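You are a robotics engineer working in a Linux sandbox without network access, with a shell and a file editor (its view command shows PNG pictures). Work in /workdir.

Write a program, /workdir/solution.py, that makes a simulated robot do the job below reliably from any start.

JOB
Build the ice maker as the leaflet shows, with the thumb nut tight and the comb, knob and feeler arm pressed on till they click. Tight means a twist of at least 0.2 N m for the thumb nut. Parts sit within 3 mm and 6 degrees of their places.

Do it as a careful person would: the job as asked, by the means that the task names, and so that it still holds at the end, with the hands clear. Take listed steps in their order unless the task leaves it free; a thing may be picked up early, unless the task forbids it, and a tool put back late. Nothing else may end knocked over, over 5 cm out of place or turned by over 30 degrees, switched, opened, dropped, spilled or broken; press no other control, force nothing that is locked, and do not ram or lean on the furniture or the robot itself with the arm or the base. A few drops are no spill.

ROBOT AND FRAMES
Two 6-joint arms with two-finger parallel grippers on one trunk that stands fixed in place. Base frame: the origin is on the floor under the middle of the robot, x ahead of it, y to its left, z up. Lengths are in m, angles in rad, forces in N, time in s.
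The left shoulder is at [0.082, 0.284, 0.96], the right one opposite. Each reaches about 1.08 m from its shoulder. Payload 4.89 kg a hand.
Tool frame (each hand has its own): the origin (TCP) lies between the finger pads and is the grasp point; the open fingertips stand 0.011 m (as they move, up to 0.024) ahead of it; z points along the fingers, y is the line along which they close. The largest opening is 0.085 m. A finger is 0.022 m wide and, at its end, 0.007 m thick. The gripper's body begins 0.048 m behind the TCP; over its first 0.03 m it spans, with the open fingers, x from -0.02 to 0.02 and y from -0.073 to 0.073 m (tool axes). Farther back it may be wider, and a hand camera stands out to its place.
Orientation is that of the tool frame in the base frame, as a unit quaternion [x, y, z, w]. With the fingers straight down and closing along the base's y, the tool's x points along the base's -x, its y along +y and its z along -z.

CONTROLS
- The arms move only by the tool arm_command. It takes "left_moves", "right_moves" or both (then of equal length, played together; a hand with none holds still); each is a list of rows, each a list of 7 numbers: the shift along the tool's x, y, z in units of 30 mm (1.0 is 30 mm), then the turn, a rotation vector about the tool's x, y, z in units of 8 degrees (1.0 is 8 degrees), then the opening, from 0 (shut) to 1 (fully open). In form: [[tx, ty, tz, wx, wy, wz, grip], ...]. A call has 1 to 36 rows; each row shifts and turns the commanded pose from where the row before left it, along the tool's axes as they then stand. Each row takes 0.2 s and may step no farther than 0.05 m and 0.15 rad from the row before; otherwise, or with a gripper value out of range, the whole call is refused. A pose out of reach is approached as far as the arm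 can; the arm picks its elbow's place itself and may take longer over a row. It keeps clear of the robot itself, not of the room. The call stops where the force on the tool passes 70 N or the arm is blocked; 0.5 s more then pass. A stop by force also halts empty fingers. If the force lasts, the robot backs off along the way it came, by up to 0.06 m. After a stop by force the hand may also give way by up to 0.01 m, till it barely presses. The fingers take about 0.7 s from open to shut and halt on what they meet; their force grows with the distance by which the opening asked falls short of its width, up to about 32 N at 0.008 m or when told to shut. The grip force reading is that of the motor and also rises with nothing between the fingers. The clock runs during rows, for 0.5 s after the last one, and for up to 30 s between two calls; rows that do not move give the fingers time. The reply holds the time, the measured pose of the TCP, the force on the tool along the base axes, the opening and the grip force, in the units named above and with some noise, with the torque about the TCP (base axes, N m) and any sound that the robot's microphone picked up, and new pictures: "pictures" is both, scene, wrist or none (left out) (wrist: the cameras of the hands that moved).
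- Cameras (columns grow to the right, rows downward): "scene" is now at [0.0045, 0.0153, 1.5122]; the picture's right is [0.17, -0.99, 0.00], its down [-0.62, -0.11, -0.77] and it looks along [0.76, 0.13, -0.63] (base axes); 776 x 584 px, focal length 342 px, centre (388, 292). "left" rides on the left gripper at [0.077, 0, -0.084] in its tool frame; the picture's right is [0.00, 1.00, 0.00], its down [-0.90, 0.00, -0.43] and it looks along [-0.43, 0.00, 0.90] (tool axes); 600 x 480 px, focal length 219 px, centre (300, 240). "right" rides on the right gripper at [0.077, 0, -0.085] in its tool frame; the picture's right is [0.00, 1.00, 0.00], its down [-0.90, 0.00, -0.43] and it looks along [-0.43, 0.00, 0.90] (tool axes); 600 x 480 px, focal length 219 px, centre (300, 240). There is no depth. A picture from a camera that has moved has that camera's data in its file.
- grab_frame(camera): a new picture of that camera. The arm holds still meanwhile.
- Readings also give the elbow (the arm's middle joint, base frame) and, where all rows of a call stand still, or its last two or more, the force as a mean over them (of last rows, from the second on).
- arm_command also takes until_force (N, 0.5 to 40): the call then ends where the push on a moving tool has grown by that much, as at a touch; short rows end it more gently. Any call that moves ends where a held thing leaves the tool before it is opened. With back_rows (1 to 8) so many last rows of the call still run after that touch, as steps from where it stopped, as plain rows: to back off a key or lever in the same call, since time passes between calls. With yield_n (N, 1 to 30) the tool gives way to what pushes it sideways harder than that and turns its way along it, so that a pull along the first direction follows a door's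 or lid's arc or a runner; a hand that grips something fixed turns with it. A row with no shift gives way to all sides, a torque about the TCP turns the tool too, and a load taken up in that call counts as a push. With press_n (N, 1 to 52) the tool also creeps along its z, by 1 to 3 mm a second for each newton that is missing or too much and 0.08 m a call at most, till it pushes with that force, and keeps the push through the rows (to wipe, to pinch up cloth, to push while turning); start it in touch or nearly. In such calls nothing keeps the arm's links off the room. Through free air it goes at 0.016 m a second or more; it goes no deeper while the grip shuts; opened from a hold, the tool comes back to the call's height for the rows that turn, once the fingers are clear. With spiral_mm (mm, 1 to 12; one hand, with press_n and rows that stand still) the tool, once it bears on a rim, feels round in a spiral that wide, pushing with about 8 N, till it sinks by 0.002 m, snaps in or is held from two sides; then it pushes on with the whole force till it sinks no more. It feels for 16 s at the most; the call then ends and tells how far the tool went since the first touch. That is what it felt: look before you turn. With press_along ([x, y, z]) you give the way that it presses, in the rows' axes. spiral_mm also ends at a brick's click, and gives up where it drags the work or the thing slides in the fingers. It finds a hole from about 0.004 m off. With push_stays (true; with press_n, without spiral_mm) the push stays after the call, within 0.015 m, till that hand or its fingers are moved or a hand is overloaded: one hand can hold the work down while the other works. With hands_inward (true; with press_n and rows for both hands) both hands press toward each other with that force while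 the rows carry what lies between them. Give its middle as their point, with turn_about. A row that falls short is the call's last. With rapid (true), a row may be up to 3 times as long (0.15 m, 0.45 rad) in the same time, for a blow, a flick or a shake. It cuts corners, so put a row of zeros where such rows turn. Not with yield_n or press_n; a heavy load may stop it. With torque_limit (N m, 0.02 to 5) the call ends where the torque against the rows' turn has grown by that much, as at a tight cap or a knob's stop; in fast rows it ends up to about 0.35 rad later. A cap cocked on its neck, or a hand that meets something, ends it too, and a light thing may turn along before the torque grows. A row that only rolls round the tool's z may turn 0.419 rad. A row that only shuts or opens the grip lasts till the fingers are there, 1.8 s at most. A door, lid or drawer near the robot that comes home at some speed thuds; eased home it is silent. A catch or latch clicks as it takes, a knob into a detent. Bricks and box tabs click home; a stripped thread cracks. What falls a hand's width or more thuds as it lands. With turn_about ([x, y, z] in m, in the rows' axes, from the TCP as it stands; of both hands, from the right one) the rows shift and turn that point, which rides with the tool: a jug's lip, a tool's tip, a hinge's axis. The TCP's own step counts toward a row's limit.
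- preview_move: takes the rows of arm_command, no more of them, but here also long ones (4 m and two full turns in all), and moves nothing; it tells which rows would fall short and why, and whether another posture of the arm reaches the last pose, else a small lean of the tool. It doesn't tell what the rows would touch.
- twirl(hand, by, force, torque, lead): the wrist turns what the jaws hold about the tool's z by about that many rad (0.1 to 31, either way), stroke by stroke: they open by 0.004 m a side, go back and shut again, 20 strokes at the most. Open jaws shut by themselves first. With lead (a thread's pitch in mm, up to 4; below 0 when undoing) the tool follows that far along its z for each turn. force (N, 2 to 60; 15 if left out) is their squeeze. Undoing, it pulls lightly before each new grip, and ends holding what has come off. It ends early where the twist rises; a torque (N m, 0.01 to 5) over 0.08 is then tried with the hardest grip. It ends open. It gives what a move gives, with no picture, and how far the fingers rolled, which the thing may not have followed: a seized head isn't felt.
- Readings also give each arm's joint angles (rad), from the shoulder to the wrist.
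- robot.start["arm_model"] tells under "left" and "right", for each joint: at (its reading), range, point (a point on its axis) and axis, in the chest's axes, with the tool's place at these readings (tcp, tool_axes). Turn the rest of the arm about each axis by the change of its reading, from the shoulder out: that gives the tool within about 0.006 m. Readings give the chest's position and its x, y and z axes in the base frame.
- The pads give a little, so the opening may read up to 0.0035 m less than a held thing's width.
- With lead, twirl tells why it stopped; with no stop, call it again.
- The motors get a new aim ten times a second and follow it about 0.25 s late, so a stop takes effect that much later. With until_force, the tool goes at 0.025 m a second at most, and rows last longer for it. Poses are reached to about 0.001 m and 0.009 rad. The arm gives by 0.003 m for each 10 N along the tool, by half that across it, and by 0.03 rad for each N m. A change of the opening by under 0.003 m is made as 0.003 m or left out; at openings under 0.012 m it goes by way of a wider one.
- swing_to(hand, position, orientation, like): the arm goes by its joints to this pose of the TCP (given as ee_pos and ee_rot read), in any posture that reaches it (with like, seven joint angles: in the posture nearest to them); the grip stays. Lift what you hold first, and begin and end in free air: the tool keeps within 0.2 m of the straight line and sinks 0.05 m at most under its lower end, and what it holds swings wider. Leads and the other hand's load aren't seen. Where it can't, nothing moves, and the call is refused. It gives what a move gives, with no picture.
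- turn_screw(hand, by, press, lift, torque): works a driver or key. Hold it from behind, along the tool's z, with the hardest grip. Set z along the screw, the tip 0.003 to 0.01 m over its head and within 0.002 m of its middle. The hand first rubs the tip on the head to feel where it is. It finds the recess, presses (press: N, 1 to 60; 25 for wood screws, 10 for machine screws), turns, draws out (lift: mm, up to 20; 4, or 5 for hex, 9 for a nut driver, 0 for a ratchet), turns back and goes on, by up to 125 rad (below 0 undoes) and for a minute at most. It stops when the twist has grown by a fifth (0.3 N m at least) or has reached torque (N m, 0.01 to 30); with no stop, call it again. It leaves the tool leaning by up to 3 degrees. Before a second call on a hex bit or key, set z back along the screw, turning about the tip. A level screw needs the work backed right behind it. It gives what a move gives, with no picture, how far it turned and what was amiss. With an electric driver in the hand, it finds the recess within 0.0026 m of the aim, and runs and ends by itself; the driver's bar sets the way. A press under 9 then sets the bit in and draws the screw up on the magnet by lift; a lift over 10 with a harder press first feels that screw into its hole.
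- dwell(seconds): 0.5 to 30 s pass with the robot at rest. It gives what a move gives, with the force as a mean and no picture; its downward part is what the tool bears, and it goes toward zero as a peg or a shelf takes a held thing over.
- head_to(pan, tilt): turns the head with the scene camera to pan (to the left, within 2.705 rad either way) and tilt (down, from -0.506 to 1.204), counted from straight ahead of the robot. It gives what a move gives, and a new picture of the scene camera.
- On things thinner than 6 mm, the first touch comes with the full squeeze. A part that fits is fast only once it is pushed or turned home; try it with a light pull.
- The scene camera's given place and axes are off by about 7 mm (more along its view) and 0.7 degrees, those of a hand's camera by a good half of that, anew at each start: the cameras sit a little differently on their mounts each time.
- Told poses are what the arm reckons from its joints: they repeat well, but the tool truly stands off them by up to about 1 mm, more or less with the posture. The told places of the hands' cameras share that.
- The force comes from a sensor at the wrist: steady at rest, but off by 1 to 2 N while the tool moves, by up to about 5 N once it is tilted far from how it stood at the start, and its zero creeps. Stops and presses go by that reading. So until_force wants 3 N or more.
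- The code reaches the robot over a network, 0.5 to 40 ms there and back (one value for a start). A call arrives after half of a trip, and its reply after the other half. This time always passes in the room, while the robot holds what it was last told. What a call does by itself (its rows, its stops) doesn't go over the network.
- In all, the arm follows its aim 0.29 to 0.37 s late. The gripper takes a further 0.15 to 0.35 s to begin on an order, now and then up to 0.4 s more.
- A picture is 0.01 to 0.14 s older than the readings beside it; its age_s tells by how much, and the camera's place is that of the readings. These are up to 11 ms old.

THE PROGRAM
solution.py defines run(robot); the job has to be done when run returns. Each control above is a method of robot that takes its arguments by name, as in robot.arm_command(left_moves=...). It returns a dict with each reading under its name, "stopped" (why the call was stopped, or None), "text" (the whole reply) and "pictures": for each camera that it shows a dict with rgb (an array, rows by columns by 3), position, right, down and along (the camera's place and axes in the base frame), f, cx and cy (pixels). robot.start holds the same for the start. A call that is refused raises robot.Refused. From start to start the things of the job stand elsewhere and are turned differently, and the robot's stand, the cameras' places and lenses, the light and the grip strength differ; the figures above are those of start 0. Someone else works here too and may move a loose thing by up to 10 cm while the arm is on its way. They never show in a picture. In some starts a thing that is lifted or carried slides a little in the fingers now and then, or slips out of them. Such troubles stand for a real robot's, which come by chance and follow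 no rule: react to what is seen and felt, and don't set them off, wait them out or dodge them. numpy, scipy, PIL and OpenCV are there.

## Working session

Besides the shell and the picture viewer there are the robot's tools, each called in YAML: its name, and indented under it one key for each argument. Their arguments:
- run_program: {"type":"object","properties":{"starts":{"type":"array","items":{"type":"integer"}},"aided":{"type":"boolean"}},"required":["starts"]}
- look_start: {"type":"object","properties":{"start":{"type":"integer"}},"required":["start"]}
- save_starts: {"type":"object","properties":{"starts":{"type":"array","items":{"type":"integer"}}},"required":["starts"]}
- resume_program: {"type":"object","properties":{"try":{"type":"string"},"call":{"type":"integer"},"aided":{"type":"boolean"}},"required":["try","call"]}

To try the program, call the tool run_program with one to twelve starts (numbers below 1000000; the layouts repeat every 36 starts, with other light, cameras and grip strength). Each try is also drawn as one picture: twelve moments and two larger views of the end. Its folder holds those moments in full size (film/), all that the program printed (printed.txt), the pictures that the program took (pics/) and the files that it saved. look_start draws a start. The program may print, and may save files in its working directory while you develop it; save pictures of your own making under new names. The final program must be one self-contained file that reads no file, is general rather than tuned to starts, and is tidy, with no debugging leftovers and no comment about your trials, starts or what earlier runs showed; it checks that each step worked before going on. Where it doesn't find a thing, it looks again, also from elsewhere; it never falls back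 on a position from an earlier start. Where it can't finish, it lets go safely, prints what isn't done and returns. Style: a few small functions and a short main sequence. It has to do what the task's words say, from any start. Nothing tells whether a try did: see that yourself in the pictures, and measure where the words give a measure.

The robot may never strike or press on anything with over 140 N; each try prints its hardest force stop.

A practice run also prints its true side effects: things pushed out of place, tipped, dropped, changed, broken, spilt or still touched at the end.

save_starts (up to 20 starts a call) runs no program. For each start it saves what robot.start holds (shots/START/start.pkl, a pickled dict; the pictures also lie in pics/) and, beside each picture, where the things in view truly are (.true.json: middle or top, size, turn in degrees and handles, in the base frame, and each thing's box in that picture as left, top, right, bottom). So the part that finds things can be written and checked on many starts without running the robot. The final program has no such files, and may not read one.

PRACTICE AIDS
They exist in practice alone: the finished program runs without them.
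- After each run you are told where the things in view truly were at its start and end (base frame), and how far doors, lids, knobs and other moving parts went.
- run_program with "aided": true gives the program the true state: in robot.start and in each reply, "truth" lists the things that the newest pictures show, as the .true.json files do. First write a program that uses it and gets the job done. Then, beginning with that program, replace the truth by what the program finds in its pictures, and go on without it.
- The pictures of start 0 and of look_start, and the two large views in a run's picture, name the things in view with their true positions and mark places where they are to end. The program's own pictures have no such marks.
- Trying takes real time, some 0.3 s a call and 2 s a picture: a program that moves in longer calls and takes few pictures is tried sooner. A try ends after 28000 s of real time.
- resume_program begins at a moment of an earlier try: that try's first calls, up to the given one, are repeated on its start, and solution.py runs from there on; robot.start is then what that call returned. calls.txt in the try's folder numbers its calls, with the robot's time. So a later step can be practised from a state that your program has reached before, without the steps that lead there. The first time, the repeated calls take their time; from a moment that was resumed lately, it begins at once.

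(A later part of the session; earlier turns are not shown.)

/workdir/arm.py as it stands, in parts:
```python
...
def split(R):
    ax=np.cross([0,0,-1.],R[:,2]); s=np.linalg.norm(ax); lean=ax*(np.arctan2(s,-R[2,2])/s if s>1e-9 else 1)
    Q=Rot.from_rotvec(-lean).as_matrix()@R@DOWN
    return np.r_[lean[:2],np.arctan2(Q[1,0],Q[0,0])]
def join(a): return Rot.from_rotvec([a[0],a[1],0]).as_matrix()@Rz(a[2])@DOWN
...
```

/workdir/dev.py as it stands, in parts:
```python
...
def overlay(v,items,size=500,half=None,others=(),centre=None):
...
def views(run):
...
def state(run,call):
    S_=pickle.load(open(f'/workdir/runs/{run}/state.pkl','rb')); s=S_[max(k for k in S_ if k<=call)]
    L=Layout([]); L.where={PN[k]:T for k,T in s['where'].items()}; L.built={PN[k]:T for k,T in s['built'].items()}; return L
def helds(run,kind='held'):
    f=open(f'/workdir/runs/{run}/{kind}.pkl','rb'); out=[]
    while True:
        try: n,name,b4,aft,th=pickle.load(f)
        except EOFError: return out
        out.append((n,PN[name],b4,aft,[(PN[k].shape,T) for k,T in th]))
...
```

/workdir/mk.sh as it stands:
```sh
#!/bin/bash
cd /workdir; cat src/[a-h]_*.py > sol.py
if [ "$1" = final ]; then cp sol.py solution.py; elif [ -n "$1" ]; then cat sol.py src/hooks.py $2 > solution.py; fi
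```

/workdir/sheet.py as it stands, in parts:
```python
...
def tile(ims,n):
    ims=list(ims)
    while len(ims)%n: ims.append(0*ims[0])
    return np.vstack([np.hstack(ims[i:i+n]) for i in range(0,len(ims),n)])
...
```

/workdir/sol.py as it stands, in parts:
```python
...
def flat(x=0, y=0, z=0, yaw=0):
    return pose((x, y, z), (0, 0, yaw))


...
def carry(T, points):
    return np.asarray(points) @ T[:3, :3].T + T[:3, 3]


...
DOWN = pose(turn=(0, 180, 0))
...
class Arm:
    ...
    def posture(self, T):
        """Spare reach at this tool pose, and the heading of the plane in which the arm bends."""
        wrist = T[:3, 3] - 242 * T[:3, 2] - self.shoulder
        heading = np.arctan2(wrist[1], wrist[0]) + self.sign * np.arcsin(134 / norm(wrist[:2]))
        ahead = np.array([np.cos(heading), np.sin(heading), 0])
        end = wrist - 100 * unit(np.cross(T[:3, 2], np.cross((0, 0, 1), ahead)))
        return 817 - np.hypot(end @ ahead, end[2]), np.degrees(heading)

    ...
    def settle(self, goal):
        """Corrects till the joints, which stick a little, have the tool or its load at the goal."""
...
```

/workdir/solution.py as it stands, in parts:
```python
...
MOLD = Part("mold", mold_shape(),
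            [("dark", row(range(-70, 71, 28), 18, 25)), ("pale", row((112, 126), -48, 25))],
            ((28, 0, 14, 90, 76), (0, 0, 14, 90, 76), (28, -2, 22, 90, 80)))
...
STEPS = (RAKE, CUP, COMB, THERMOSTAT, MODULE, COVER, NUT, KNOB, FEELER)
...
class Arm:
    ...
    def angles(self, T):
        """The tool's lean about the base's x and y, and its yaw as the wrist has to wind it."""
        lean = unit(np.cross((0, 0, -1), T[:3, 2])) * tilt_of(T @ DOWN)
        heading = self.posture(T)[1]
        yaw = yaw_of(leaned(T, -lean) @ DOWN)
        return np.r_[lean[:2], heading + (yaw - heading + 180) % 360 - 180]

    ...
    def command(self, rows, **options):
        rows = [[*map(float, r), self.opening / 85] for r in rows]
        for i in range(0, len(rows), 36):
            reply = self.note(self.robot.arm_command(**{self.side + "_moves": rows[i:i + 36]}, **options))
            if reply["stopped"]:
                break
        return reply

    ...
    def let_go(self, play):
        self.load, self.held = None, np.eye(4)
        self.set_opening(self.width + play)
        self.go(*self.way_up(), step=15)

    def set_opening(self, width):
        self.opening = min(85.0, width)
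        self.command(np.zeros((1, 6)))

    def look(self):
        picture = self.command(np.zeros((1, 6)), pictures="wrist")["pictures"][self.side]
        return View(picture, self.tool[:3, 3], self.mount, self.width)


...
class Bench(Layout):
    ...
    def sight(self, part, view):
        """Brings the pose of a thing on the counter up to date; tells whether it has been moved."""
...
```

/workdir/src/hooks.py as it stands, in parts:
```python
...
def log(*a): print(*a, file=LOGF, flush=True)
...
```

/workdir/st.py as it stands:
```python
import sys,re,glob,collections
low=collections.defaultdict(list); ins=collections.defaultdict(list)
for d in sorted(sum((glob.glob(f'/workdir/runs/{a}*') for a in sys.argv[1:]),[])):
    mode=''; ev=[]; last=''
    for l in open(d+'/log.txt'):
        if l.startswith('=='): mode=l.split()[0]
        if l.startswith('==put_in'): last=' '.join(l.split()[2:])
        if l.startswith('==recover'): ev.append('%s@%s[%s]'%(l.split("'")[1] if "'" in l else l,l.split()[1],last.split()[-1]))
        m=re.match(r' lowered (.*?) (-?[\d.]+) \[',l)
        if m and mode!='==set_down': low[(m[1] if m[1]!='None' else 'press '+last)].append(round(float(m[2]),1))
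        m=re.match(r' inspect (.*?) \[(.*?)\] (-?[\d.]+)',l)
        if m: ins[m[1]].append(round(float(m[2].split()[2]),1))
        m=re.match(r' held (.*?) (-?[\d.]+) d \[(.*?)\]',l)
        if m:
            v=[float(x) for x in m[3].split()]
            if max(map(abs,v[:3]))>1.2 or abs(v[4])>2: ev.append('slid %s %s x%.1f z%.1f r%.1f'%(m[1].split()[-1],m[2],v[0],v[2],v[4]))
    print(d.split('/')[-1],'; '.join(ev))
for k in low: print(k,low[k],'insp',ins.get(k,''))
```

```bash
cd /workdir; cat sheet.py; cat > t1.py <<'E'
from dev import *
import sys
run=sys.argv[1]; V=views(run); ims=[]
for n,p,b4,aft,th in helds(run):
    if p.name.split()[-1]==sys.argv[2]:
        v=V[n]; c=carry(v.tool,(0,0,20))
        ims.append(overlay(v,[(p.shape,v.tool@aft)],size=330,half=42,others=th,centre=c)); print(n,end=' ')
cv2.imwrite('v/a.png',tile(ims,4))
E
python t1.py 015_start6 thermostat
```

```text
from lib import *
import sys
def crop(p,t,half,size=500):
    uv=proj(p,t); d=(np.array(t)-p['position'])@p['along']; h=half*p['f']/d; k=size/2/h
    M=np.array([[k,0,size/2-k*uv[0]],[0,k,size/2-k*uv[1]]])
    return cv2.warpAffine(p['rgb'][...,::-1],M,(size,size),flags=cv2.INTER_CUBIC)[::-1,::-1].copy()
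def tile(ims,n):
    ims=list(ims)
    while len(ims)%n: ims.append(0*ims[0])
    return np.vstack([np.hstack(ims[i:i+n]) for i in range(0,len(ims),n)])
def gam(im,g=0.7): return (255*(im/255.)**g).astype(np.uint8)
if __name__=='__main__':
    P=pickle.load(open('runs/005_start0/P.pkl','rb'))
    T={n:t['centre'] for n,t in pickle.load(open('layouts.pkl','rb'))[0]['things'].items()}
    T.update(dict([('mold_end',[0.785,0.22,0.915]),('mold_mid',[0.785,0.13,0.915]),('mold_head',[0.77,0.02,0.92])]))
    H={'mold_end':.055,'mold_mid':.11,'mold_head':.08,'fill cup':.045,'feeler arm':.09,'ejector rake':.11,'stripper comb':.09,'mold thermostat':.02,'thumb nut':.022,'size knob':.022,'drive module':.045,'head cover':.075}
    for n in T:
        ims=[]
        for i,p in enumerate(P):
            if p['name']==n:
                im=gam(crop(p,T[n],H[n])); cv2.putText(im,str(i),(5,25),0,0.8,(0,255,255),2); ims.append(im)
        cv2.imwrite('v/%s.jpg'%n.replace(' ','_'),tile(ims,4 if len(ims)>6 else 3)); print(n,len(ims))
45 49 50 51 52 67 68 
```

View /workdir/v/a.png

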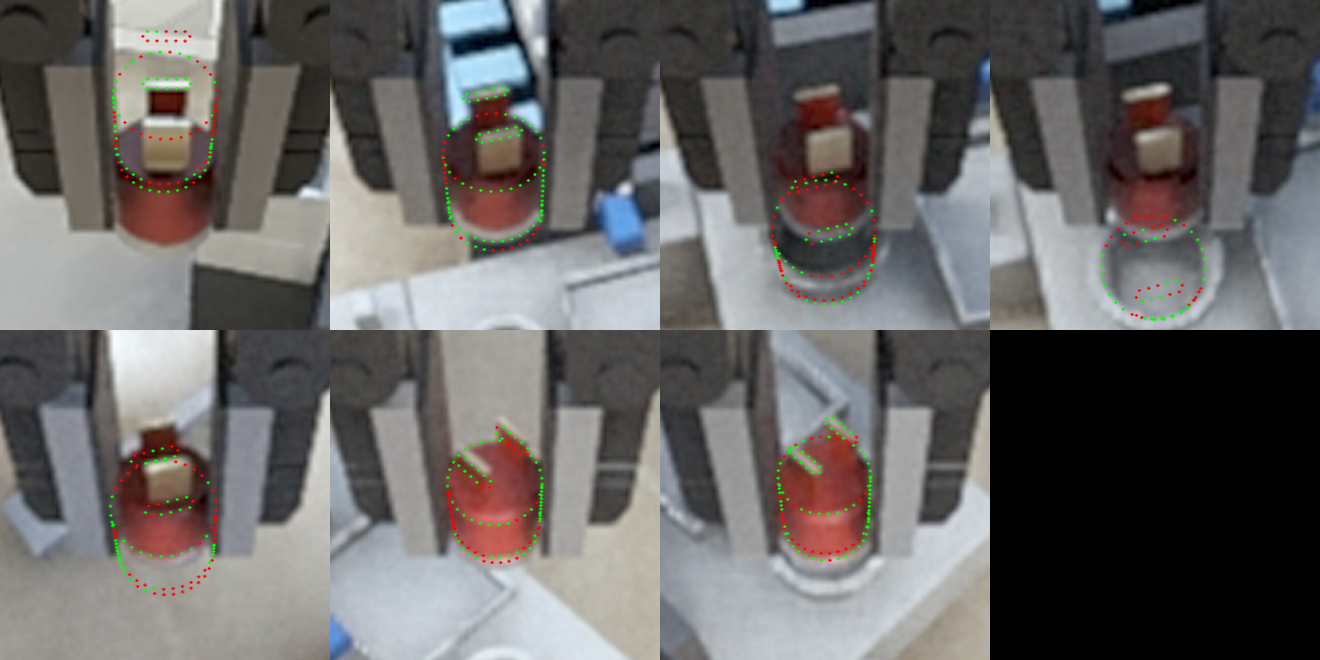

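```bash
cd /workdir; python st.py 012 013 | head -6; grep -B12 -m1 "==recover" runs/015_start1/log.txt | cut -c1-190; echo; grep -A16 "==insert 2[78]" runs/015_start13/log.txt | head -14| cut -c1-230;  ./lg 015_start13 | grep -A30 "recover 284" | cut -c1-150; for s in 6 7; do ./lg 015_start$s | grep -B7 "comb cannot"; done
```

```text
012_start0 slid rake 0.78 x0.2 z2.4 r-0.4; slid knob 0.6 x-1.3 z1.7 r7.8; the mold is not where it was@234[knob]
012_start2 the ejector rake is not where it was@49[rake]; the ejector rake is not where it was@73[rake]; the ejector rake is not where it was@97[rake]
013_start2 slid rake 0.67 x-0.3 z2.7 r0.0; slid cover 0.87 x-0.1 z5.3 r-0.2
013_start3 slid rake 0.76 x0.2 z2.0 r0.3; slid cup 0.73 x0.2 z4.1 r-0.2; the fingers met something on their way to the stripper comb@85[comb]; the mold is not where it was@144[thermostat]; the mold is not where it was@245[nut]; slid nut 0.64 x0.3 z-1.0 r-12.9
013_start4 the fill cup has been moved@61[cup]; the mold is not where it was@247[arm]
013_start5 slid module 0.73 x0.6 z6.1 r-2.1; the mold has been moved@240[knob]
    125 r 249.7 [809.9 -55.  961.9] [-0.1 -0.   0. ] w0.0/27 F [-0.4 -0.6 -0.7] T [0.1, -0.07, 0.04]  
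    126 r 250.7 [809.9 -55.  961.8] [-0.1 -0.   0.1] w0.0/28 F [-0.4 -1.  -0.4] T [0.15, -0.07, 0.03]  
    127 r 251.6 [809.7 -55.9 961.8] [-0.1  0.  -0.5] w0.0/27 F [-0.3 -0.9 -0.7] T [0.16, -0.05, 0.03]  
    128 r 252.4 [808.7 -55.9 960.8] [-0.1 -0.   0. ] w0.0/27 F [-0.8 -0.8 -1. ] T [0.11, -0.13, 0.03]  
    129 r 253.3 [809.9 -54.9 961.9] [-0.   0.   0.1] w0.0/27 F [-0.5 -0.7 -1. ] T [0.13, -0.08, 0.02]  
    130 r 254.2 [809.6 -55.8 961.7] [ 0. -0.  0.] w0.0/27 F [-0.1 -0.6 -1. ] T [0.12, -0.01, 0.02]  
    131 r 256.5 [809.3 -55.4 955.4] [-0.   0.1  0.1] w0.0/26 F [-0.5 -1.1  1.1] T [0.2, -0.08, 0.01] stopped in row 8 (right hand): the force on the tool changed by as much as was asked; the
 lowered None 1.77 [ 0.28  0.05 -1.77 -0.03  0.07 -0.14]
    132 r 258.8 [809.5 -55.2 955.2] [ 0.1 -0.2  0.1] w0.0/26 F [-2.1 -1.7 15.4] T [0.13, -0.01, 0.04]  
    133 r 261.1 [809.5 -55.2 955. ] [ 0.1 -0.3  0.1] w0.0/25 F [-4.2 -2.6 24.1] T [0.12, 0.04, 0.05]  
    134 r 263.4 [809.5 -55.4 953.9] [ 0.1 -0.5  0.1] w0.0/26 F [-5.1 -3.3 34.7] T [0.09, 0.1, 0.04]  {'heard': 'snap'}
    135 r 265.1 [809.8 -55.3 988.2] [0.2 0.2 0.1] w0.0/27 F [-1.3 -1.2 -0.4] T [0.19, -0.2, 0.01]  
==recover 135 Mishap('the right arm did not get through (None)')

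==insert 283 right
    284 r 688.4 [ 715.6  -57.9 1011.6] [ 0.3 -0.2 77.8] w0.0/28 F [ 0.  -0.5  0.4] T [0.1, 0.01, -0.01] stopped in row 5 (right hand): the held thing left the tool; the commanded pose is now the measured one 
==recover 284 Mishap('the right arm did not get through (stopped in row 5 (right hand): the held thing left the tool; the commanded pose is now the measured one)')
    285 l 689.7 [ 520.2  479.2 1080.8] [ 0.5 -0.1  0. ] w35.5/0 F [ 0.  -0.9  0.3] T [0.15, -0.02, 0.0]  
    286 l 690.8 [ 520.2  479.2 1080.8] [ 0.5 -0.1  0. ] w35.5/0 F [ 0.1 -0.8  0.4] T [0.13, 0.0, 0.0]  
    287 l 692.3 [ 520.2  479.2 1080.8] [ 0.5 -0.1  0. ] w85.1/0 F [ 0.  -0.8  0.3] T [0.13, -0.01, 0.0]  
    288 r 693.5 [ 716.   -58.1 1011.2] [ 0.1 -0.2 77.7] w8.0/0 F [0.3 0.  0.4] T [0.02, 0.05, -0.02]  
    289 r 694.6 [ 716.   -58.1 1011.2] [ 0.1 -0.2 77.7] w8.0/0 F [0.  0.  0.5] T [0.03, 0.01, -0.02]  
    290 r 696.5 [ 716.   -58.1 1011.2] [ 0.1 -0.2 77.7] w85.1/0 F [-0.2  0.   0.3] T [0.02, -0.02, -0.01]  
==survey 290
    291 r 700.0 [ 520.8 -480.3 1079.9] [0.2 0.1 0.2] w85.1/0 F [ 0.  -0.3  0.2] T [0.05, 0.01, -0.01]  
    292 l 702.8 [ 820.3  399.6 1074.6] [ 0.  -0.1  0. ] w85.1/0 F [-0.2 -0.6  0.1] T [0.1, -0.02, -0.01]  
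    293 l 703.7 [ 819.8  399.6 1075.5] [ 0.  -0.2  0. ] w85.1/0 F [-0.1 -0.5  0.4] T [0.08, -0.01, 0.0]  
  view 73
==recover 284 Mishap('the right arm did not get through (stopped in row 5 (right hand): the held thing left the tool; the commanded pose is now the me
==survey 290
 detect mold 0.61 [824.2  -14.17 884.91  -0.24  -0.24 -94.58]
 detect feeler arm 0.75 [ 665.22  -74.52  884.72   -0.01   -0.01 -109.86]
==put_in 304 feeler arm
==pick 304 feeler arm ('right', 0, array([ -29.  ,   -0.  ,   26.19, -180.  ,    0.  ,    0.  ]))
 sight feeler arm 0.81 d [-0.42  0.04  0.29 -0.    0.03 -0.05] [ 665.4   -74.13  885.01    0.01    0.01 -109.9 ]
 sight feeler arm 0.77 d [ 0.1  -0.14  0.02  0.    0.   -0.01] [ 665.24  -74.18  885.03    0.02    0.01 -109.91]
==insert 312 right
 held feeler arm 0.76 d [ 0.01 -0.09 -0.09 -0.02  0.2   0.19] [ 749.83 -104.21  985.89   -0.72   -0.73  -95.05]
 sight mold 0.68 d [-0.99  0.19  0.03 -0.03  0.29  0.13] [824.47 -13.2  884.93  -0.02   0.01 -94.45]
 held feeler arm 0.74 d [ 0.1  -0.02 -0.04 -0.    0.26 -0.07] [ 750.22 -103.91  927.57   -0.37   -0.26  -94.48]
 sight mold 0.61 d [ 0.1   0.18 -0.16 -0.03  0.05 -0.16] [824.64 -13.31 884.77   0.     0.07 -94.61]
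 lowered feeler arm 1.99 [ 0.15  0.14  1.99  0.16 -0.2  -0.3 ]
 sight mold 0.59 d [ 0.08 -0.2   0.13  0.04 -0.1   0.03] [824.43 -13.38 884.9   -0.04  -0.04 -94.59]
 inspect feeler arm [-0.25 -0.1   0.09  0.   -0.07 -0.08] 0.61
==press 322 feeler arm
 sight mold 0.6 d [ 0.12  0.98 -0.09 -0.03  0.08  0.08] [825.4  -13.57 884.81  -0.     0.04 -94.51]
 lowered None 2.84 [-0.24 -0.54 -2.84 -0.2   0.21 -0.03]
==set_down 77 left [728.88 161.08 885.     0.     0.    96.92]
 held stripper comb 0.82 d [ 0.2  -0.01  0.03  0.   -0.18  0.13] [728.79 161.08 984.1   -0.23  -0.74  96.84]
 lowered stripper comb -0.06 [-0.22 -0.89 -0.06 -0.43  0.02 -0.17]
==pick 86 stripper comb ('right', 0, array([  0.  ,  18.3 ,  32.73, 127.28, 127.28,  -0.  ]))
 sight stripper comb 0.77 d [ 0.23 -0.63 -0.12  0.    0.    0.13] [729.49 161.39 884.88  -0.     0.    97.05]
 sight stripper comb 0.76 d [-0.44  0.14 -0.18 -0.   -0.01 -0.05] [729.4  160.93 884.7    0.    -0.01  97.  ]
==insert 97 right
==recover 97 Mishap('the stripper comb cannot be put in as it is held')
==set_down 90 left [708.76 178.15 885.     0.     0.    78.06]
 held stripper comb 0.83 d [-0.15  0.14  0.31  0.02 -0.08 -0.01] [708.21 178.89 985.57  -0.06   0.19  77.81]
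 lowered stripper comb -0.31 [-0.42 -0.23 -0.31 -0.02 -0.15  0.18]
==pick 97 stripper comb ('right', 0, array([  -0.  ,   18.3 ,   32.73, -127.28,  127.28,    0.  ]))
 sight stripper comb 0.62 d [ 0.26 -0.49  0.    0.01  0.    0.22] [709.29 178.3  885.     0.01   0.01  78.28]
 sight stripper comb 0.87 d [-0.14 -0.12 -0.09  0.01  0.01  0.02] [709.38 178.14 884.91   0.01   0.02  78.3 ]
==insert 108 right
==recover 108 Mishap('the stripper comb cannot be put in as it is held')
```

```bash
cd /workdir; cat > mv.py <<'E'
import sys,re,glob
for d in sorted(sum((glob.glob(f'/workdir/runs/{a}*') for a in sys.argv[1:]),[])):
    ev=[]; mode=''
    for l in open(d+'/log.txt'):
        if l.startswith('=='):
            w=l.split(); mode=w[0][2:]
            if mode in('put_in','press','tighten'): part=w[-1]
            if mode=='pick' and w[2]=='mold': mode='pull'
        m=re.match(r' sight mold (-?[\d.]+) d \[(.*?)\]',l)
        if m:
            v=[float(x) for x in m[2].split()]
            if max(map(abs,v[:2]))>1.2 or abs(v[5])>0.5: ev.append('%s/%s %.1f,%.1f,%.1f°'%(part,mode,v[0],v[1],v[5]))
    print(d.split('/')[-1],'; '.join(ev))
E
python mv.py 015; grep -H -A3 -E "lowered (ejector rake [5-9]|fill cup 1[0-9]|feeler arm (9|10))" runs/015*/log.txt | grep -v "view" | cut -c6-200 | sed 's/log.txt//'; f=$(grep -l "lowered fill cup 13" runs/015*/log.txt | head -1); grep -B14 -A12 "lowered fill cup 13" $f | cut -c1-220
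```

```text
015_start1 nut/tighten -4.2,17.3,-8.8°
015_start10 nut/tighten -4.8,4.1,-0.7°; knob/insert 3.0,6.7,-5.2°
015_start11 nut/tighten -2.9,8.7,-4.6°
015_start12 nut/tighten -2.8,13.3,-6.1°
015_start13 nut/tighten -1.1,8.0,-4.0°
015_start3 rake/insert 1.0,-3.5,-0.9°; cup/insert 0.4,0.9,-0.7°; nut/tighten 7.5,-18.5,9.0°
015_start6 rake/insert -1.6,2.9,-4.6°
015_start7 nut/tighten -2.0,9.7,-4.6°
015_start8 nut/tighten 9.3,-17.4,9.6°
015_start9 module/insert -0.5,-1.5,-0.1°; nut/tighten -1.0,0.8,-0.6°; arm/insert 0.6,1.5,0.1°
015_start11/: lowered fill cup 13.81 [-0.28 -0.14 13.81 -0.08 -0.15  0.29]
015_start11/-    59 l 132.4 [824.9  95.6 963.9] [ -0.3  -0.  -89.5] w38.0/33 F [-0.4  0.6 -0.4] T [0.0, -0.06, -0.01]  
015_start11/- held fill cup 0.72 d [ 0.3  -0.01 -0.22  0.03  0.27  0.03] [824.77  96.67 919.71  -0.04   0.21 -89.58]

015_start12/: lowered feeler arm 9.7 [ 0.1  -0.2   9.7   0.13 -0.05 -0.27]
015_start12/-    290 l 663.5 [745.9 -10.7 946.1] [ -1.6   0.1 -96.3] w6.1/46 F [0.7 0.1 0.6] T [0.03, 0.12, 0.01]  
015_start12/- held feeler arm 0.79 d [-0.08  0.02  0.04 -0.    0.21  0.03] [742.63 -39.85 920.29   0.23   0.02 -96.33]

015_start3/: lowered ejector rake 9.63 [ 0.82 -0.22  9.64 -0.28 -0.33  0.05]
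015_start3/-    59 l 133.4 [795.3  74.3 958.3] [ -1.2   0.1 -90.2] w12.1/53 F [-0.8 -0.2  1.3] T [-0.1, -0.11, 0.03]  
015_start3/- held ejector rake 0.72 d [ 0.24  0.01 -0.21  0.03  0.35 -0.01] [795.16  74.89 929.55  -0.14   0.35 -90.02]

015_start6/: lowered ejector rake 8.22 [-0.42  0.22  8.21  0.12  0.54  0.24]
015_start6/-    39 r 81.9 [ 835.4 -103.5  954.3] [ 0.9  0.1 89.8] w12.2/49 F [-1.3  0.   1.3] T [0.13, 0.08, 0.18]  
015_start6/- held ejector rake 0.72 d [ 0.28 -0.01 -0.2   0.    0.05  0.1 ] [835.25 -64.65 927.85   0.33   0.29 -89.74]

015_start9/: lowered fill cup 13.56 [-0.53 -0.02 13.56 -0.14 -0.23  0.31]
015_start9/-    84 l 165.7 [796.3 176.3 964.2] [  0.4   0.1 -89.8] w38.0/43 F [ 0.3 -0.1  0.7] T [0.01, 0.07, 0.04]  
015_start9/- held fill cup 0.8 d [ 0.04 -0.01 -0.03  0.02 -0.01  0.04] [796.15 177.12 919.15  -0.21  -0.11 -90.04]

015_start9/: lowered feeler arm 10.77 [ 0.04  0.39 10.77  0.31 -0.07 -0.35]
015_start9/-    270 l 619.1 [729.3   9.1 946.9] [ -0.5  -0.2 -91.5] w6.0/42 F [-0.9  0.2  1.3] T [0.04, -0.12, 0.02]  
015_start9/- held feeler arm 0.78 d [-0.03  0.01 -0.06 -0.01  0.03  0.04] [728.39 -19.99 922.03   0.17  -0.23 -91.49]
    52 l 120.1 [881.8 176.4 930.5] [ 0.1 -0.3  0.5] w38.0/33 F [-0.3  0.5 -0.2] T [-0.07, -0.05, -0.01]  
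==insert 52 left
    53 l 124.5 [ 825.3   97.3 1030.5] [ -0.3  -0.  -90. ] w38.0/33 F [-0.5  0.2 -0.8] T [-0.02, -0.05, 0.01]  
    54 l 125.4 [ 825.2   97.1 1030.6] [ -0.3  -0.  -90. ] w38.0/34 F [-0.6  0.  -0.6] T [-0.02, -0.07, 0.01]  
  view 18
 held fill cup 0.71 d [ 0.46 -0.01 -0.71  0.05 -0.1   0.03] [825.14  97.52 985.87  -0.15  -0.03 -90.  ]
 sight mold 0.64 d [ 0.69 -0.1  -0.37  0.07  0.    0.05] [824.92  -5.88 884.87   0.03   0.01 -89.92]
    55 l 127.4 [825.1  95.7 971.7] [ -0.4  -0.1 -90. ] w38.0/34 F [ 0.  -0.1 -0.7] T [0.0, -0.02, 0.01]  
    56 l 128.2 [825.   95.7 971.5] [ -0.3  -0.  -90. ] w38.0/33 F [-0.3 -0.3 -0.9] T [0.04, -0.06, 0.01]  
  view 19
 held fill cup 0.74 d [ 0.24 -0.01 -0.31  0.03 -0.08  0.04] [824.92  96.32 927.09  -0.25  -0.07 -90.03]
 sight mold 0.63 d [-0.05  0.28  0.12 -0.01 -0.04  0.04] [825.21  -5.83 884.99  -0.01  -0.01 -89.87]
    57 l 129.6 [825.1  95.6 968.3] [ -0.3  -0.  -90. ] w38.0/34 F [-0.3  0.  -0.7] T [0.0, -0.06, 0.03]  
    58 l 131.6 [824.9  95.8 963.7] [ -0.3  -0.  -89.5] w38.0/34 F [-0.2  0.7  0. ] T [0.04, -0.06, -0.02] stopped in row 7 (left hand): the force on the tool changed by as much as was asked; the commanded pose now li 
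 lowered fill cup 13.81 [-0.28 -0.14 13.81 -0.08 -0.15  0.29]
    59 l 132.4 [824.9  95.6 963.9] [ -0.3  -0.  -89.5] w38.0/33 F [-0.4  0.6 -0.4] T [0.0, -0.06, -0.01]  
  view 20
 held fill cup 0.72 d [ 0.3  -0.01 -0.22  0.03  0.27  0.03] [824.77  96.67 919.71  -0.04   0.21 -89.58]
    60 l 135.6 [824.9  95.4 950.5] [  0.1  -0.1 -89.6] w38.0/34 F [0.  0.  0.4] T [0.03, -0.06, 0.01] stopped in row 4 (left hand): it sank and bears again, or is held from two sides; the commanded pose is now th {'the l
    61 l 136.9 [824.9  95.5 950.4] [  0.1  -0.1 -89.6] w50.0/0 F [-0.1 -0.4 -0.7] T [0.05, -0.03, 0.01]  
    62 l 138.5 [ 825.    95.6 1008.7] [  0.1  -0.1 -89.6] w50.0/0 F [-1.1  0.2 -0.9] T [-0.01, -0.16, -0.01]  
    63 l 140.0 [ 824.9   95.6 1008.8] [  0.1  -0.1 -89.6] w85.3/0 F [-1.   0.6 -0.8] T [-0.07, -0.16, -0.02]  
    64 l 140.8 [ 824.9   95.6 1008.7] [  0.1  -0.1 -89.6] w85.3/0 F [-1.   0.1 -0.9] T [0.01, -0.16, -0.03]  
  view 21
 sight mold 0.65 d [ 0.47 -0.21 -0.03 -0.02 -0.01 -0.04] [824.99  -6.29 884.96  -0.03  -0.01 -89.92]
 inspect fill cup [-0.84 -0.06  0.31 -0.01  0.05  0.29] 0.87
==put_in 64 stripper comb
```

```bash
cd /workdir; for s in 1 3 6 8 9 11; do echo "-- $s"; awk '/^==tighten/{f=1} /^==put_in/{f=0} f' runs/015_start$s/log.txt | grep -v view | tail -6 | head -4| cut -c1-420; done; grep -n twirl runs/015_start3/calls.txt | cut -c1-400
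```

```text
-- 1
    269 r 671.9 [ 882.4 -171.   980.7] [ 0.5 -1.4 14.7] w35.8/0 F [-1.3 -0.6 -0.3] T [0.12, -0.21, 0.01] the twist at the wrist rose to the torque asked for {'fingers rolled': 4.363, 'strokes': 4}
    270 r 673.5 [ 882.4 -171.   980.7] [ 0.5 -1.4 14.7] w40.0/0 F [-1.5 -0.8 -0.6] T [0.15, -0.23, 0.02]  
    271 r 674.8 [ 882.3 -170.9 1009.1] [ 0.5 -1.4 14.7] w40.0/0 F [-1.8 -0.3 -0.5] T [0.05, -0.26, 0.02]  
    272 r 675.6 [ 882.3 -171.  1008.7] [ 0.5 -1.4 14.7] w40.0/0 F [-1.7 -0.4 -0.3] T [0.06, -0.25, 0.0]  
-- 3
    200 r 530.4 [825.9 -43.3 979.8] [-0.  -0.6 40.1] w35.5/0 F [-0.1  0.1  0.6] T [-0.02, -0.02, -0.01] the twist at the wrist rose to the torque asked for {'fingers rolled': 3.944, 'strokes': 4}
    201 r 532.0 [825.9 -43.3 979.8] [-0.  -0.6 40.1] w39.8/0 F [-0.1  0.3  0.7] T [-0.05, -0.03, -0.02]  
    202 r 533.3 [ 825.5  -43.3 1009. ] [-0.  -0.6 40.1] w39.8/0 F [-0.3  0.1  0.5] T [-0.01, -0.05, -0.02]  
    203 r 534.2 [ 825.5  -43.3 1009.1] [-0.  -0.6 40.1] w39.8/0 F [-0.4  0.1  0.3] T [-0.01, -0.07, -0.01]  
-- 6
    350 r 828.0 [ 867.  -182.9  980.4] [   0.3    0.2 -144. ] w37.8/0 F [-0.8  0.2 -0.1] T [-0.04, -0.13, 0.01]  {'fingers rolled': 15.708, 'strokes': 6}
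    351 r 864.2 [ 867.8 -182.2  980.5] [-0.2  0.3 31.9] w37.1/0 F [-0.7  0.2  0.2] T [-0.04, -0.11, 0.0] the twist at the wrist rose to the torque asked for {'fingers rolled': 4.067, 'strokes': 4}
    352 r 865.5 [ 867.8 -182.2  980.5] [-0.2  0.3 31.9] w41.3/0 F [-0.5  0.1 -0.1] T [-0.04, -0.08, 0.01]  
    353 r 866.7 [ 868.2 -182.4 1008.9] [-0.2  0.3 31.9] w41.3/0 F [-0.7  0.5 -0.6] T [-0.1, -0.09, 0.0]  
-- 8
    251 r 652.2 [834.3 -42.5 979.9] [-0.3  0.  31.4] w36.3/0 F [ 0.7 -0.4  0.4] T [0.08, 0.09, 0.01] the twist at the wrist rose to the torque asked for {'fingers rolled': 4.363, 'strokes': 4}
    252 r 653.9 [834.2 -42.5 979.9] [-0.3  0.  31.4] w40.5/0 F [ 0.8 -0.1  0.5] T [0.04, 0.1, 0.0]  
    253 r 655.2 [ 834.8  -42.6 1008.6] [-0.3  0.  31.4] w40.8/0 F [ 0.6 -0.4  0.1] T [0.07, 0.09, -0.01]  
    254 r 656.1 [ 834.8  -42.6 1008.4] [-0.3  0.  31.4] w40.8/0 F [ 0.7  0.2 -0.1] T [-0.02, 0.1, 0.0]  
-- 9
    202 r 486.5 [831.5 -41.1 980.1] [  -0.3   -0.2 -130.9] w35.5/0 F [ 0.5 -0.6  0.4] T [0.06, 0.08, -0.01]  {'fingers rolled': 15.708, 'strokes': 6}
    203 r 523.8 [832.1 -40.9 979.9] [-0.1 -0.4  7.3] w36.0/0 F [-0.1 -0.2  0. ] T [0.02, -0.04, -0.01] the twist at the wrist rose to the torque asked for {'fingers rolled': 4.765, 'strokes': 4}
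    204 r 524.8 [832.1 -40.9 979.9] [-0.1 -0.4  7.3] w40.0/0 F [-0.1 -0.1 -0.2] T [0.02, -0.03, -0.01]  
    205 r 526.1 [ 832.   -40.8 1009.5] [-0.1 -0.4  7.3] w40.0/0 F [-0.3  0.2 -0.9] T [-0.02, -0.06, -0.03]  
-- 11
    196 r 508.7 [ 862.6 -120.8  979.9] [ 0.2 -0.8 13.2] w36.0/0 F [ 0.1 -0.1  0.1] T [0.0, 0.02, 0.0] the twist at the wrist rose to the torque asked for {'fingers rolled': 4.398, 'strokes': 4}
    197 r 509.8 [ 862.6 -120.8  979.9] [ 0.2 -0.8 13.2] w40.0/0 F [ 0.2 -0.5  0. ] T [0.05, 0.03, -0.01]  
    198 r 511.0 [ 861.8 -120.5 1008.8] [ 0.2 -0.8 13.2] w40.0/0 F [ 0.3  0.  -0.1] T [-0.01, 0.05, 0.0]  
    199 r 511.9 [ 861.8 -120.5 1008.6] [ 0.2 -0.8 13.2] w40.0/0 F [ 0.6 -0.4 -0.3] T [0.05, 0.08, 0.0]  
198:198 431.5 s twirl
199:199 494.7 s twirl
200:200 530.4 s twirl
```

```bash
cd /workdir; head -c 1500 x2.py; echo; cat empty.py; sed -n 195,203p runs/015_start3/calls.txt; grep -n "^    19[5-9]\|^    200" runs/015_start3/log.txt | cut -c1-150
```

```text
def run(robot):
    b = Bench(robot); b.survey()
    for part in STEPS:
        log('=====', part.name, NCALL[0] - 2)
        plan = b.plan(part)
        if not plan: log('no plan'); continue
        hold, goal = plan; arm = hold.arm
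        held = b.pick(part, hold)
        goal, held = b.insert(part, hold, goal, held)
        if part.button:
            for f in (10, 20, 30):
                arm.command(np.zeros((8, 6)), press_n=f); log('press', f, show(inv(goal) @ arm.tool @ held), arm.clicked)
                if arm.clicked: break
            arm.clicked = False
        if part is NUT:
            for i in range(4):
                r = arm.note(robot.twirl(hand=arm.side, by=25, lead=1.0, torque=0.3)); log(r['text'].split('left_ee')[0], r['text'].split('head pan')[1], show(inv(goal) @ arm.tool @ held))
                if r['stopped']: break
        b.let_go(part, hold)


195 362.1 s arm_command
196 363.0 s arm_command
197 364.1 s arm_command
198 431.5 s twirl
199 494.7 s twirl
200 530.4 s twirl
201 532.0 s arm_command
202 533.3 s arm_command
203 534.2 s arm_command
361:    195 r 362.1 [ 826.9  -42.8 1009. ] [-0.1  0.1 -1.8] w33.9/0 F [ 0.1 -0.1  0.6] T [0.0, 0.01, -0.03]  
362:    196 r 363.0 [ 827.1  -42.9 1001. ] [-0.1  0.2 -1.8] w33.9/0 F [ 0.4 -0.2  0.7] T [0.03, 0.05, -0.01]  
363:    197 r 364.1 [827.  -43.6 985.2] [ 0.3 -0.2 -1.8] w33.9/0 F [-0.3 -0.2  0.7] T [0.04, -0.03, 0.0]  
364:    198 r 431.5 [826.5 -43.4 982.1] [   0.2   -0.3 -131.8] w35.5/0 F [ 0.  -0.1  0.3] T [0.02, 0.0, -0.01]  {'fingers rolled': 17.977, 'strokes': 
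365:    199 r 494.7 [826.2 -42.5 980.2] [  -0.8   -0.8 -131.5] w35.5/0 F [-0.2 -0.2  0.3] T [0.03, -0.04, 0.0]  {'fingers rolled': 15.708, 'strokes': 
366:    200 r 530.4 [825.9 -43.3 979.8] [-0.  -0.6 40.1] w35.5/0 F [-0.1  0.1  0.6] T [-0.02, -0.02, -0.01] the twist at the wrist rose to the torque 
```

```bash
cd /workdir; cat > mkx.py <<'E'
# python mkx.py RUN CALL file.py : dev solution that restores the state saved at/before CALL
import sys,pickle,base64,os
run,call,fn=sys.argv[1],int(sys.argv[2]),sys.argv[3]
S=pickle.load(open(f'/workdir/runs/{run}/state.pkl','rb')); k=max(k for k in S if k<=call); print('state of call',k)
os.system('./mk.sh dev empty.py')
open('solution.py','a').write('''
import base64
SAVED=pickle.loads(base64.b64decode(%r)); PN={p.name:p for p in (MOLD,*STEPS)}
def restore(robot):
    arms=[]
    for side,(mount,opening,load,held) in zip(('left','right'),SAVED['arms']):
        globals()['calibrate']=lambda p,m=mount:m
        robot.start.setdefault('pictures',{}); robot.start['pictures'].setdefault(side,None)
        a=Arm(robot,side); a.opening=opening if load else max(opening,a.width); a.load=PN.get(load); a.held=held; arms.append(a)
    b=Bench(arms); b.where={PN[k]:T for k,T in SAVED['where'].items()}; b.built={PN[k]:T for k,T in SAVED['built'].items()}
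    b.area=ConvexHull(SAVED['area']); b.back=SAVED['back']; NCALL[0]=%d
    return b
'''%(base64.b64encode(pickle.dumps(S[k])),call)+open(fn).read())
E
cat > x1.py <<'E'
def run(robot):
    b=restore(robot); arm=b.arms[1]; arm.opening=36
    arm.set_opening(0)
    for i in range(14):
        r=arm.command([(0,0,0,0,0,0.5/8)]+[(0,)*6]*2); log('turn',i,arm.angles(arm.tool)[2].round(2),r['right_torque'])
    for i in range(6):
        r=arm.command([(0,0,0,0,0,1.5/8)]+[(0,)*6]*2); log('turn',i,arm.angles(arm.tool)[2].round(2),r['right_torque'])
    arm.let_go(8); arm.set_opening(85); b.sight(MOLD,arm.look()); b.sight(MOLD,arm.look())
    print(r['text'])
E
python mkx.py 015_start3 200 x1.py
```

```text
state of call 192
```

resume_program:
  try: "015_start3"
  call: 200
  aided: true

```text
start 3: the program ran to its end; ended at 567 s after 26 calls; force stops 0; side effects: none; picture: runs/016_start3/film.png
truly, at the start (base frame, m): ejector rake middle [0.719, 0.363, 0.9], turned -87.0 degrees; fill cup middle [0.72, 0.211, 0.908], turned -45.0 degrees; mold thermostat middle [0.88, 0.27, 0.893], turned 141.0 degrees; drive module middle [0.849, -0.172, 0.91], turned -63.0 degrees; head cover middle [0.875, -0.275, 0.905], turned -61.0 degrees; stripper comb middle [0.791, 0.441, 0.893], turned -99.0 degrees; thumb nut middle [0.874, -0.097, 0.893], turned -71.0 degrees; size knob middle [0.777, -0.157, 0.892], turned -8.0 degrees; feeler arm middle [0.778, -0.023, 0.894], turned 89.0 degrees
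truly, at the end (base frame, m): ejector rake middle [0.775, 0.061, 0.934], turned -83.0 degrees; fill cup middle [0.762, 0.161, 0.928], turned -83.0 degrees; mold thermostat middle [0.752, -0.052, 0.919], turned 97.0 degrees; drive module middle [0.792, -0.046, 0.936], turned -83.0 degrees; head cover middle [0.788, -0.048, 0.931], turned -83.0 degrees; stripper comb middle [0.748, 0.064, 0.922], turned -83.0 degrees; thumb nut middle [0.826, -0.043, 0.96], turned -93.0 degrees; size knob middle [0.777, -0.157, 0.892], turned -8.0 degrees; feeler arm middle [0.82, 0.28, 0.894], turned 59.0 degrees; ice mold middle [0.765, 0.051, 0.926], turned -83.0 degrees; leaflet middle [1.083, 0.059, 1.018], turned -87.0 degrees; snake plant middle [1.16, -0.3, 1.135], turned 90.0 degrees
truly, parts that move: relay drawer slides from 0 (shut) to 110 (open) mm: 0 at the start, 0 to 0 on the way, 0 at the end; door switch drawer slides from 0 (shut) to 110 (open) mm: 0 at the start, 0 to 0 on the way, 0 at the end; union drawer slides from 0 (shut) to 110 (open) mm: 0 at the start, 0 to 0 on the way, 0 at the end; overload drawer slides from 0 (shut) to 110 (open) mm: -0 at the start, -0 to -0 on the way, -0 at the end; o-ring drawer slides from 0 (shut) to 110 (open) mm: 0 at the start, 0 to 0 on the way, 0 at the end
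time: 558.6
left_ee_pos: [0.5196, 0.4794, 1.0811]
left_ee_rot: [-0.002, 1.0, 0.001, -0.002]
left_ft_force: [-0.4, -0.1, 0.0]
left_mean force: [-0.63, -0.03, 0.04]
left_torque: [0.02, -0.08, 0.01]
left_width: 0.085
left_grasp_force: 0.1
left_joint angles: [-0.421, -0.101, 0.0, 1.826, 1.721, 1.574, -0.415]
left_elbow: [0.023, 0.3959, 1.383]
right_ee_pos: [0.8257, -0.0434, 0.9789]
right_ee_rot: [-0.211, 0.977, -0.001, 0.005]
right_ft_force: [-1.3, 0.3, -3.6]
right_mean force: [-1.06, 0.13, -3.57]
right_torque: [0.0, 0.0, 0.1]
right_width: 0.0246
right_grasp_force: 52.7
right_joint angles: [0.3, 0.963, 0.0, 0.564, 1.536, 1.573, -0.126]
right_elbow: [0.3911, -0.31, 1.203]
right joints allow a turn about the tool's z of: [3.142, -2.793]
chest position: [0.0002, 0.0, 0.9599]
chest axes: [[1.0, 0.0, -0.0001], [0.0, 1.0, 0.0], [0.0001, 0.0, 1.0]]
head pan, tilt: [0.049, 0.503]
```

```bash
cd /workdir; ./lg $(ls -t runs | head -1) | cut -c1-120 | paste - - 
```

```text
turn 0 40.13 [0.24, 0.2, 0.16]	turn 1 39.88 [-0.28, -0.21, 0.19]
turn 2 39.26 [0.24, 0.11, 0.21]	turn 3 38.64 [0.17, 0.03, 0.15]
turn 4 38.07 [-0.12, 0.02, 0.33]	turn 5 37.92 [0.16, 0.13, 0.15]
turn 6 37.2 [-0.24, -0.14, 0.24]	turn 7 36.72 [0.04, -0.04, 0.21]
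turn 8 36.36 [-0.16, -0.02, 0.24]	turn 9 35.75 [0.09, 0.03, 0.22]
turn 10 35.17 [-0.22, -0.13, 0.21]	turn 11 34.91 [0.15, 0.08, 0.13]
turn 12 34.3 [-0.02, -0.01, 0.24]	turn 13 33.72 [-0.1, -0.05, 0.23]
turn 0 32.05 [-0.17, -0.07, 0.14]	turn 1 30.74 [0.07, 0.03, 0.24]
turn 2 29.07 [0.01, 0.06, 0.24]	turn 3 27.66 [0.02, 0.05, 0.21]
turn 4 26.24 [-0.01, 0.02, 0.18]	turn 5 24.37 [0.0, 0.0, 0.1]
 detect mold 0.57 [773.68  66.81 885.07   0.03   0.05 -82.86]	 sight mold 0.56 d [  7.97 -19.1   -0.07  -0.01   0.07   9.09] [773.68  66.81 885.07   0.03   0.05 -82.86]
 sight mold 0.56 d [-0.13  0.02  0.03  0.   -0.01 -0.01] [773.68  66.94 885.1    0.02   0.05 -82.87]	
```

```bash
cd /workdir; cat > x1.py <<'E'
def tr(r):
    t={x['name']:x for x in r['truth']} if isinstance(r['truth'],list) else r['truth']
    return [(k[:9],{a:b for a,b in v.items() if 'turn' in a or a=='middle'}) for k,v in t.items() if 'nut' in k or 'ice' in k]
def run(robot):
    b=restore(robot); arm=b.arms[1]; arm.opening=36
    def state(tag,r0):
        r=arm.command([(0,)*6]*3,pictures='wrist'); log(tag,arm.angles(arm.tool)[2].round(1),r0['right_torque'][2],r['right_torque'][2],r['right_ft_force'][2],str(r0['stopped'])[:30],tr(r))
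    def spin(deg,step,**k): return arm.command([(0,0,0.8*step/360/30*(arm.opening==0),0,0,np.sign(deg)*step/8)]*int(abs(deg)/step),**k)
    r=spin(-260,20); state('back',r)
    arm.set_opening(0)
    r=spin(140,10,torque_limit=0.1); state('t',r)
    for i in range(14):
        r=spin(8,2); state('t',r)
    arm.let_go(8); arm.set_opening(85); b.sight(MOLD,arm.look())
E
python mkx.py 015_start3 199 x1.py; python - <<'E'
import json;d=json.load(open('/workdir/shots/0/pics/000_scene.true.json'));print(str(d)[:500])
E
```

```text
state of call 192
{'time_s': 0.0, 'things': [{'name': 'ejector rake', 'centre': [0.716, 0.378, 0.9], 'size': [0.183, 0.012, 0.031], 'yaw': 158.0, 'tilt': 0, 'foot_top_z': [0.885, 0.916], 'box': [282, 271, 329, 312]}, {'name': 'fill cup', 'centre': [0.636, 0.039, 0.908], 'size': [0.044, 0.038, 0.046], 'yaw': 102.0, 'tilt': 0, 'foot_top_z': [0.885, 0.931], 'box': [415, 309, 435, 332]}, {'name': 'mold thermostat', 'centre': [0.841, 0.334, 0.893], 'size': [0.016, 0.016, 0.016], 'yaw': 44.0, 'tilt': 0, 'foot_top_z': [
```

```bash
cd /workdir; python - <<'E'
s=open('x1.py').read()
s=s[s.index('def run'):]
open('x1.py','w').write('''def tr(r):
    t=r['truth']; t=t['things'] if isinstance(t,dict) else t
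    return [(x['name'][:9],x.get('yaw'),x['centre'][2]) for x in t if 'nut' in x['name'] or 'ice' in x['name']]
'''+s)
E
python mkx.py 015_start3 199 x1.py
```

```text
state of call 192
```

resume_program:
  try: "015_start3"
  call: 199
  aided: true

```text
start 3: the program ran to its end; ended at 552 s after 37 calls; force stops 0; side effects: none; picture: runs/017_start3/film.png
truly, at the start (base frame, m): ejector rake middle [0.719, 0.363, 0.9], turned -87.0 degrees; fill cup middle [0.72, 0.211, 0.908], turned -45.0 degrees; mold thermostat middle [0.88, 0.27, 0.893], turned 141.0 degrees; drive module middle [0.849, -0.172, 0.91], turned -63.0 degrees; head cover middle [0.875, -0.275, 0.905], turned -61.0 degrees; stripper comb middle [0.791, 0.441, 0.893], turned -99.0 degrees; thumb nut middle [0.874, -0.097, 0.893], turned -71.0 degrees; size knob middle [0.777, -0.157, 0.892], turned -8.0 degrees; feeler arm middle [0.778, -0.023, 0.894], turned 89.0 degrees
truly, at the end (base frame, m): ejector rake middle [0.797, 0.07, 0.934], turned -95.0 degrees; fill cup middle [0.805, 0.17, 0.928], turned -95.0 degrees; mold thermostat middle [0.752, -0.037, 0.919], turned 85.0 degrees; drive module middle [0.793, -0.039, 0.936], turned -95.0 degrees; head cover middle [0.788, -0.039, 0.931], turned -95.0 degrees; stripper comb middle [0.771, 0.078, 0.922], turned -95.0 degrees; thumb nut middle [0.826, -0.043, 0.96], turned -87.0 degrees; size knob middle [0.777, -0.157, 0.892], turned -8.0 degrees; feeler arm middle [0.82, 0.28, 0.894], turned 59.0 degrees; ice mold middle [0.785, 0.062, 0.926], turned -95.0 degrees; leaflet middle [1.083, 0.059, 1.018], turned -87.0 degrees; snake plant middle [1.16, -0.3, 1.135], turned 90.0 degrees
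truly, parts that move: relay drawer slides from 0 (shut) to 110 (open) mm: 0 at the start, 0 to 0 on the way, 0 at the end; door switch drawer slides from 0 (shut) to 110 (open) mm: 0 at the start, 0 to 0 on the way, 0 at the end; union drawer slides from 0 (shut) to 110 (open) mm: 0 at the start, 0 to 0 on the way, 0 at the end; overload drawer slides from 0 (shut) to 110 (open) mm: -0 at the start, -0 to -0 on the way, -0 at the end; o-ring drawer slides from 0 (shut) to 110 (open) mm: 0 at the start, 0 to 0 on the way, 0 at the end
```

```bash
cd /workdir; ./lg $(ls -t runs | head -1) | cut -c1-140 
```

```text
back 128.7 0.0 -0.01 0.2 None [('thumb nut', 157.0, 0.961), ('ice mold', -92.0, 0.926)]
t -11.5 0.02 -0.03 -1.7 None [('thumb nut', 19.0, 0.96), ('ice mold', -92.0, 0.926)]
t -19.5 0.03 -0.03 -2.2 None [('thumb nut', 12.0, 0.96), ('ice mold', -92.0, 0.926)]
t -27.4 0.02 -0.02 -2.6 None [('thumb nut', 5.0, 0.96), ('ice mold', -92.0, 0.926)]
t -35.4 -0.01 -0.02 -2.1 None [('thumb nut', -3.0, 0.96), ('ice mold', -92.0, 0.926)]
t -43.3 0.01 -0.04 -1.8 None [('thumb nut', -11.0, 0.96), ('ice mold', -92.0, 0.926)]
t -51.4 0.02 -0.04 -2.5 None [('thumb nut', -19.0, 0.96), ('ice mold', -92.0, 0.926)]
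t -59.3 0.02 -0.03 -2.5 None [('thumb nut', -26.0, 0.96), ('ice mold', -92.0, 0.926)]
t -67.4 0.03 -0.02 -2.9 None [('thumb nut', -34.0, 0.96), ('ice mold', -92.0, 0.926)]
t -75.6 0.03 0.01 -2.2 None [('thumb nut', -42.0, 0.96), ('ice mold', -92.0, 0.926)]
t -83.4 0.02 -0.03 -2.2 None [('thumb nut', -50.0, 0.96), ('ice mold', -92.0, 0.926)]
t -91.6 0.02 -0.04 -1.0 None [('thumb nut', -58.0, 0.96), ('ice mold', -92.0, 0.926)]
t -99.1 0.04 0.01 -2.2 None [('thumb nut', -65.0, 0.96), ('ice mold', -92.0, 0.926)]
t -107.2 0.1 0.03 -3.3 None [('thumb nut', -73.0, 0.96), ('ice mold', -92.0, 0.926)]
t -115.1 0.25 0.18 -3.5 None [('thumb nut', -79.0, 0.96), ('ice mold', -92.0, 0.926)]
t -123.2 0.34 0.13 -1.7 None [('thumb nut', -87.0, 0.96), ('ice mold', -95.0, 0.926)]
 detect mold 0.22 [818.09  58.16 885.    -0.01   0.   -95.02]
 sight mold 0.35 d [-3.17  1.18 -0.09 -0.02  0.04 -0.08] [794.33  77.26 885.04  -0.01   0.03 -92.03]
```

```bash
cd /workdir; cat > x1.py <<'E'
def tr(r):
    t=r['truth']; t=t['things'] if isinstance(t,dict) else t
    return [(x['name'][:9],x.get('yaw'),x['centre']) for x in t if 'nut' in x['name'] or 'ice' in x['name']]
def run(robot):
    b=restore(robot); arm=b.arms[1]; arm.opening=34
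    def state(tag,r0):
        r=arm.command([(0,)*6]*3,pictures='wrist'); log(tag,r0['time'],arm.tool[:3,3].round(1),arm.angles(arm.tool)[2].round(1),r0['right_torque'][2],r['right_torque'][2],r0['right_ft_force'],str(r0['stopped'])[:40],tr(r))
    def spin(deg,step,**k): return arm.command([(0,0,0,0,0,np.sign(deg)*step/8)]*int(abs(deg)/step),**k)
    G=arm.tool
    h=arm.posture(G)[1]
    def at(yaw,z): return flat(G[0,3],G[1,3],z,h+yaw)@DOWN
    z=G[2,3]
    for i in range(12):
        arm.settle(at(120,z))
        arm.set_opening(0)
        r=spin(240,7,press_n=12,torque_limit=0.25); state('t',r); z=arm.tool[2,3]
        if r['stopped']: break
        arm.set_opening(34)
    for i in range(3):
        r=spin(12,1,press_n=15,torque_limit=0.3); state('u',r)
    arm.let_go(8); arm.set_opening(85); b.sight(MOLD,arm.look())
E
python mkx.py 015_start3 197 x1.py
```

```text
state of call 192
```

resume_program:
  try: "015_start3"
  call: 197
  aided: true

```text
start 3: the program ran to its end; ended at 550 s after 72 calls; force stops 0; side effects: none; picture: runs/018_start3/film.png
truly, at the start (base frame, m): ejector rake middle [0.719, 0.363, 0.9], turned -87.0 degrees; fill cup middle [0.72, 0.211, 0.908], turned -45.0 degrees; mold thermostat middle [0.88, 0.27, 0.893], turned 141.0 degrees; drive module middle [0.849, -0.172, 0.91], turned -63.0 degrees; head cover middle [0.875, -0.275, 0.905], turned -61.0 degrees; stripper comb middle [0.791, 0.441, 0.893], turned -99.0 degrees; thumb nut middle [0.874, -0.097, 0.893], turned -71.0 degrees; size knob middle [0.777, -0.157, 0.892], turned -8.0 degrees; feeler arm middle [0.778, -0.023, 0.894], turned 89.0 degrees
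truly, at the end (base frame, m): ejector rake middle [0.793, 0.068, 0.934], turned -92.0 degrees; fill cup middle [0.796, 0.168, 0.928], turned -92.0 degrees; mold thermostat middle [0.753, -0.041, 0.919], turned 88.0 degrees; drive module middle [0.793, -0.042, 0.936], turned -92.0 degrees; head cover middle [0.789, -0.042, 0.931], turned -91.0 degrees; stripper comb middle [0.766, 0.074, 0.922], turned -92.0 degrees; thumb nut middle [0.827, -0.044, 0.961], turned 7.0 degrees; size knob middle [0.777, -0.157, 0.892], turned -8.0 degrees; feeler arm middle [0.82, 0.28, 0.894], turned 59.0 degrees; ice mold middle [0.781, 0.059, 0.926], turned -92.0 degrees; leaflet middle [1.083, 0.059, 1.018], turned -87.0 degrees; snake plant middle [1.16, -0.3, 1.135], turned 90.0 degrees
truly, parts that move: relay drawer slides from 0 (shut) to 110 (open) mm: 0 at the start, 0 to 0 on the way, 0 at the end; door switch drawer slides from 0 (shut) to 110 (open) mm: 0 at the start, 0 to 0 on the way, 0 at the end; union drawer slides from 0 (shut) to 110 (open) mm: 0 at the start, 0 to 0 on the way, 0 at the end; overload drawer slides from 0 (shut) to 110 (open) mm: -0 at the start, -0 to -0 on the way, -0 at the end; o-ring drawer slides from 0 (shut) to 110 (open) mm: 0 at the start, 0 to 0 on the way, 0 at the end
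```

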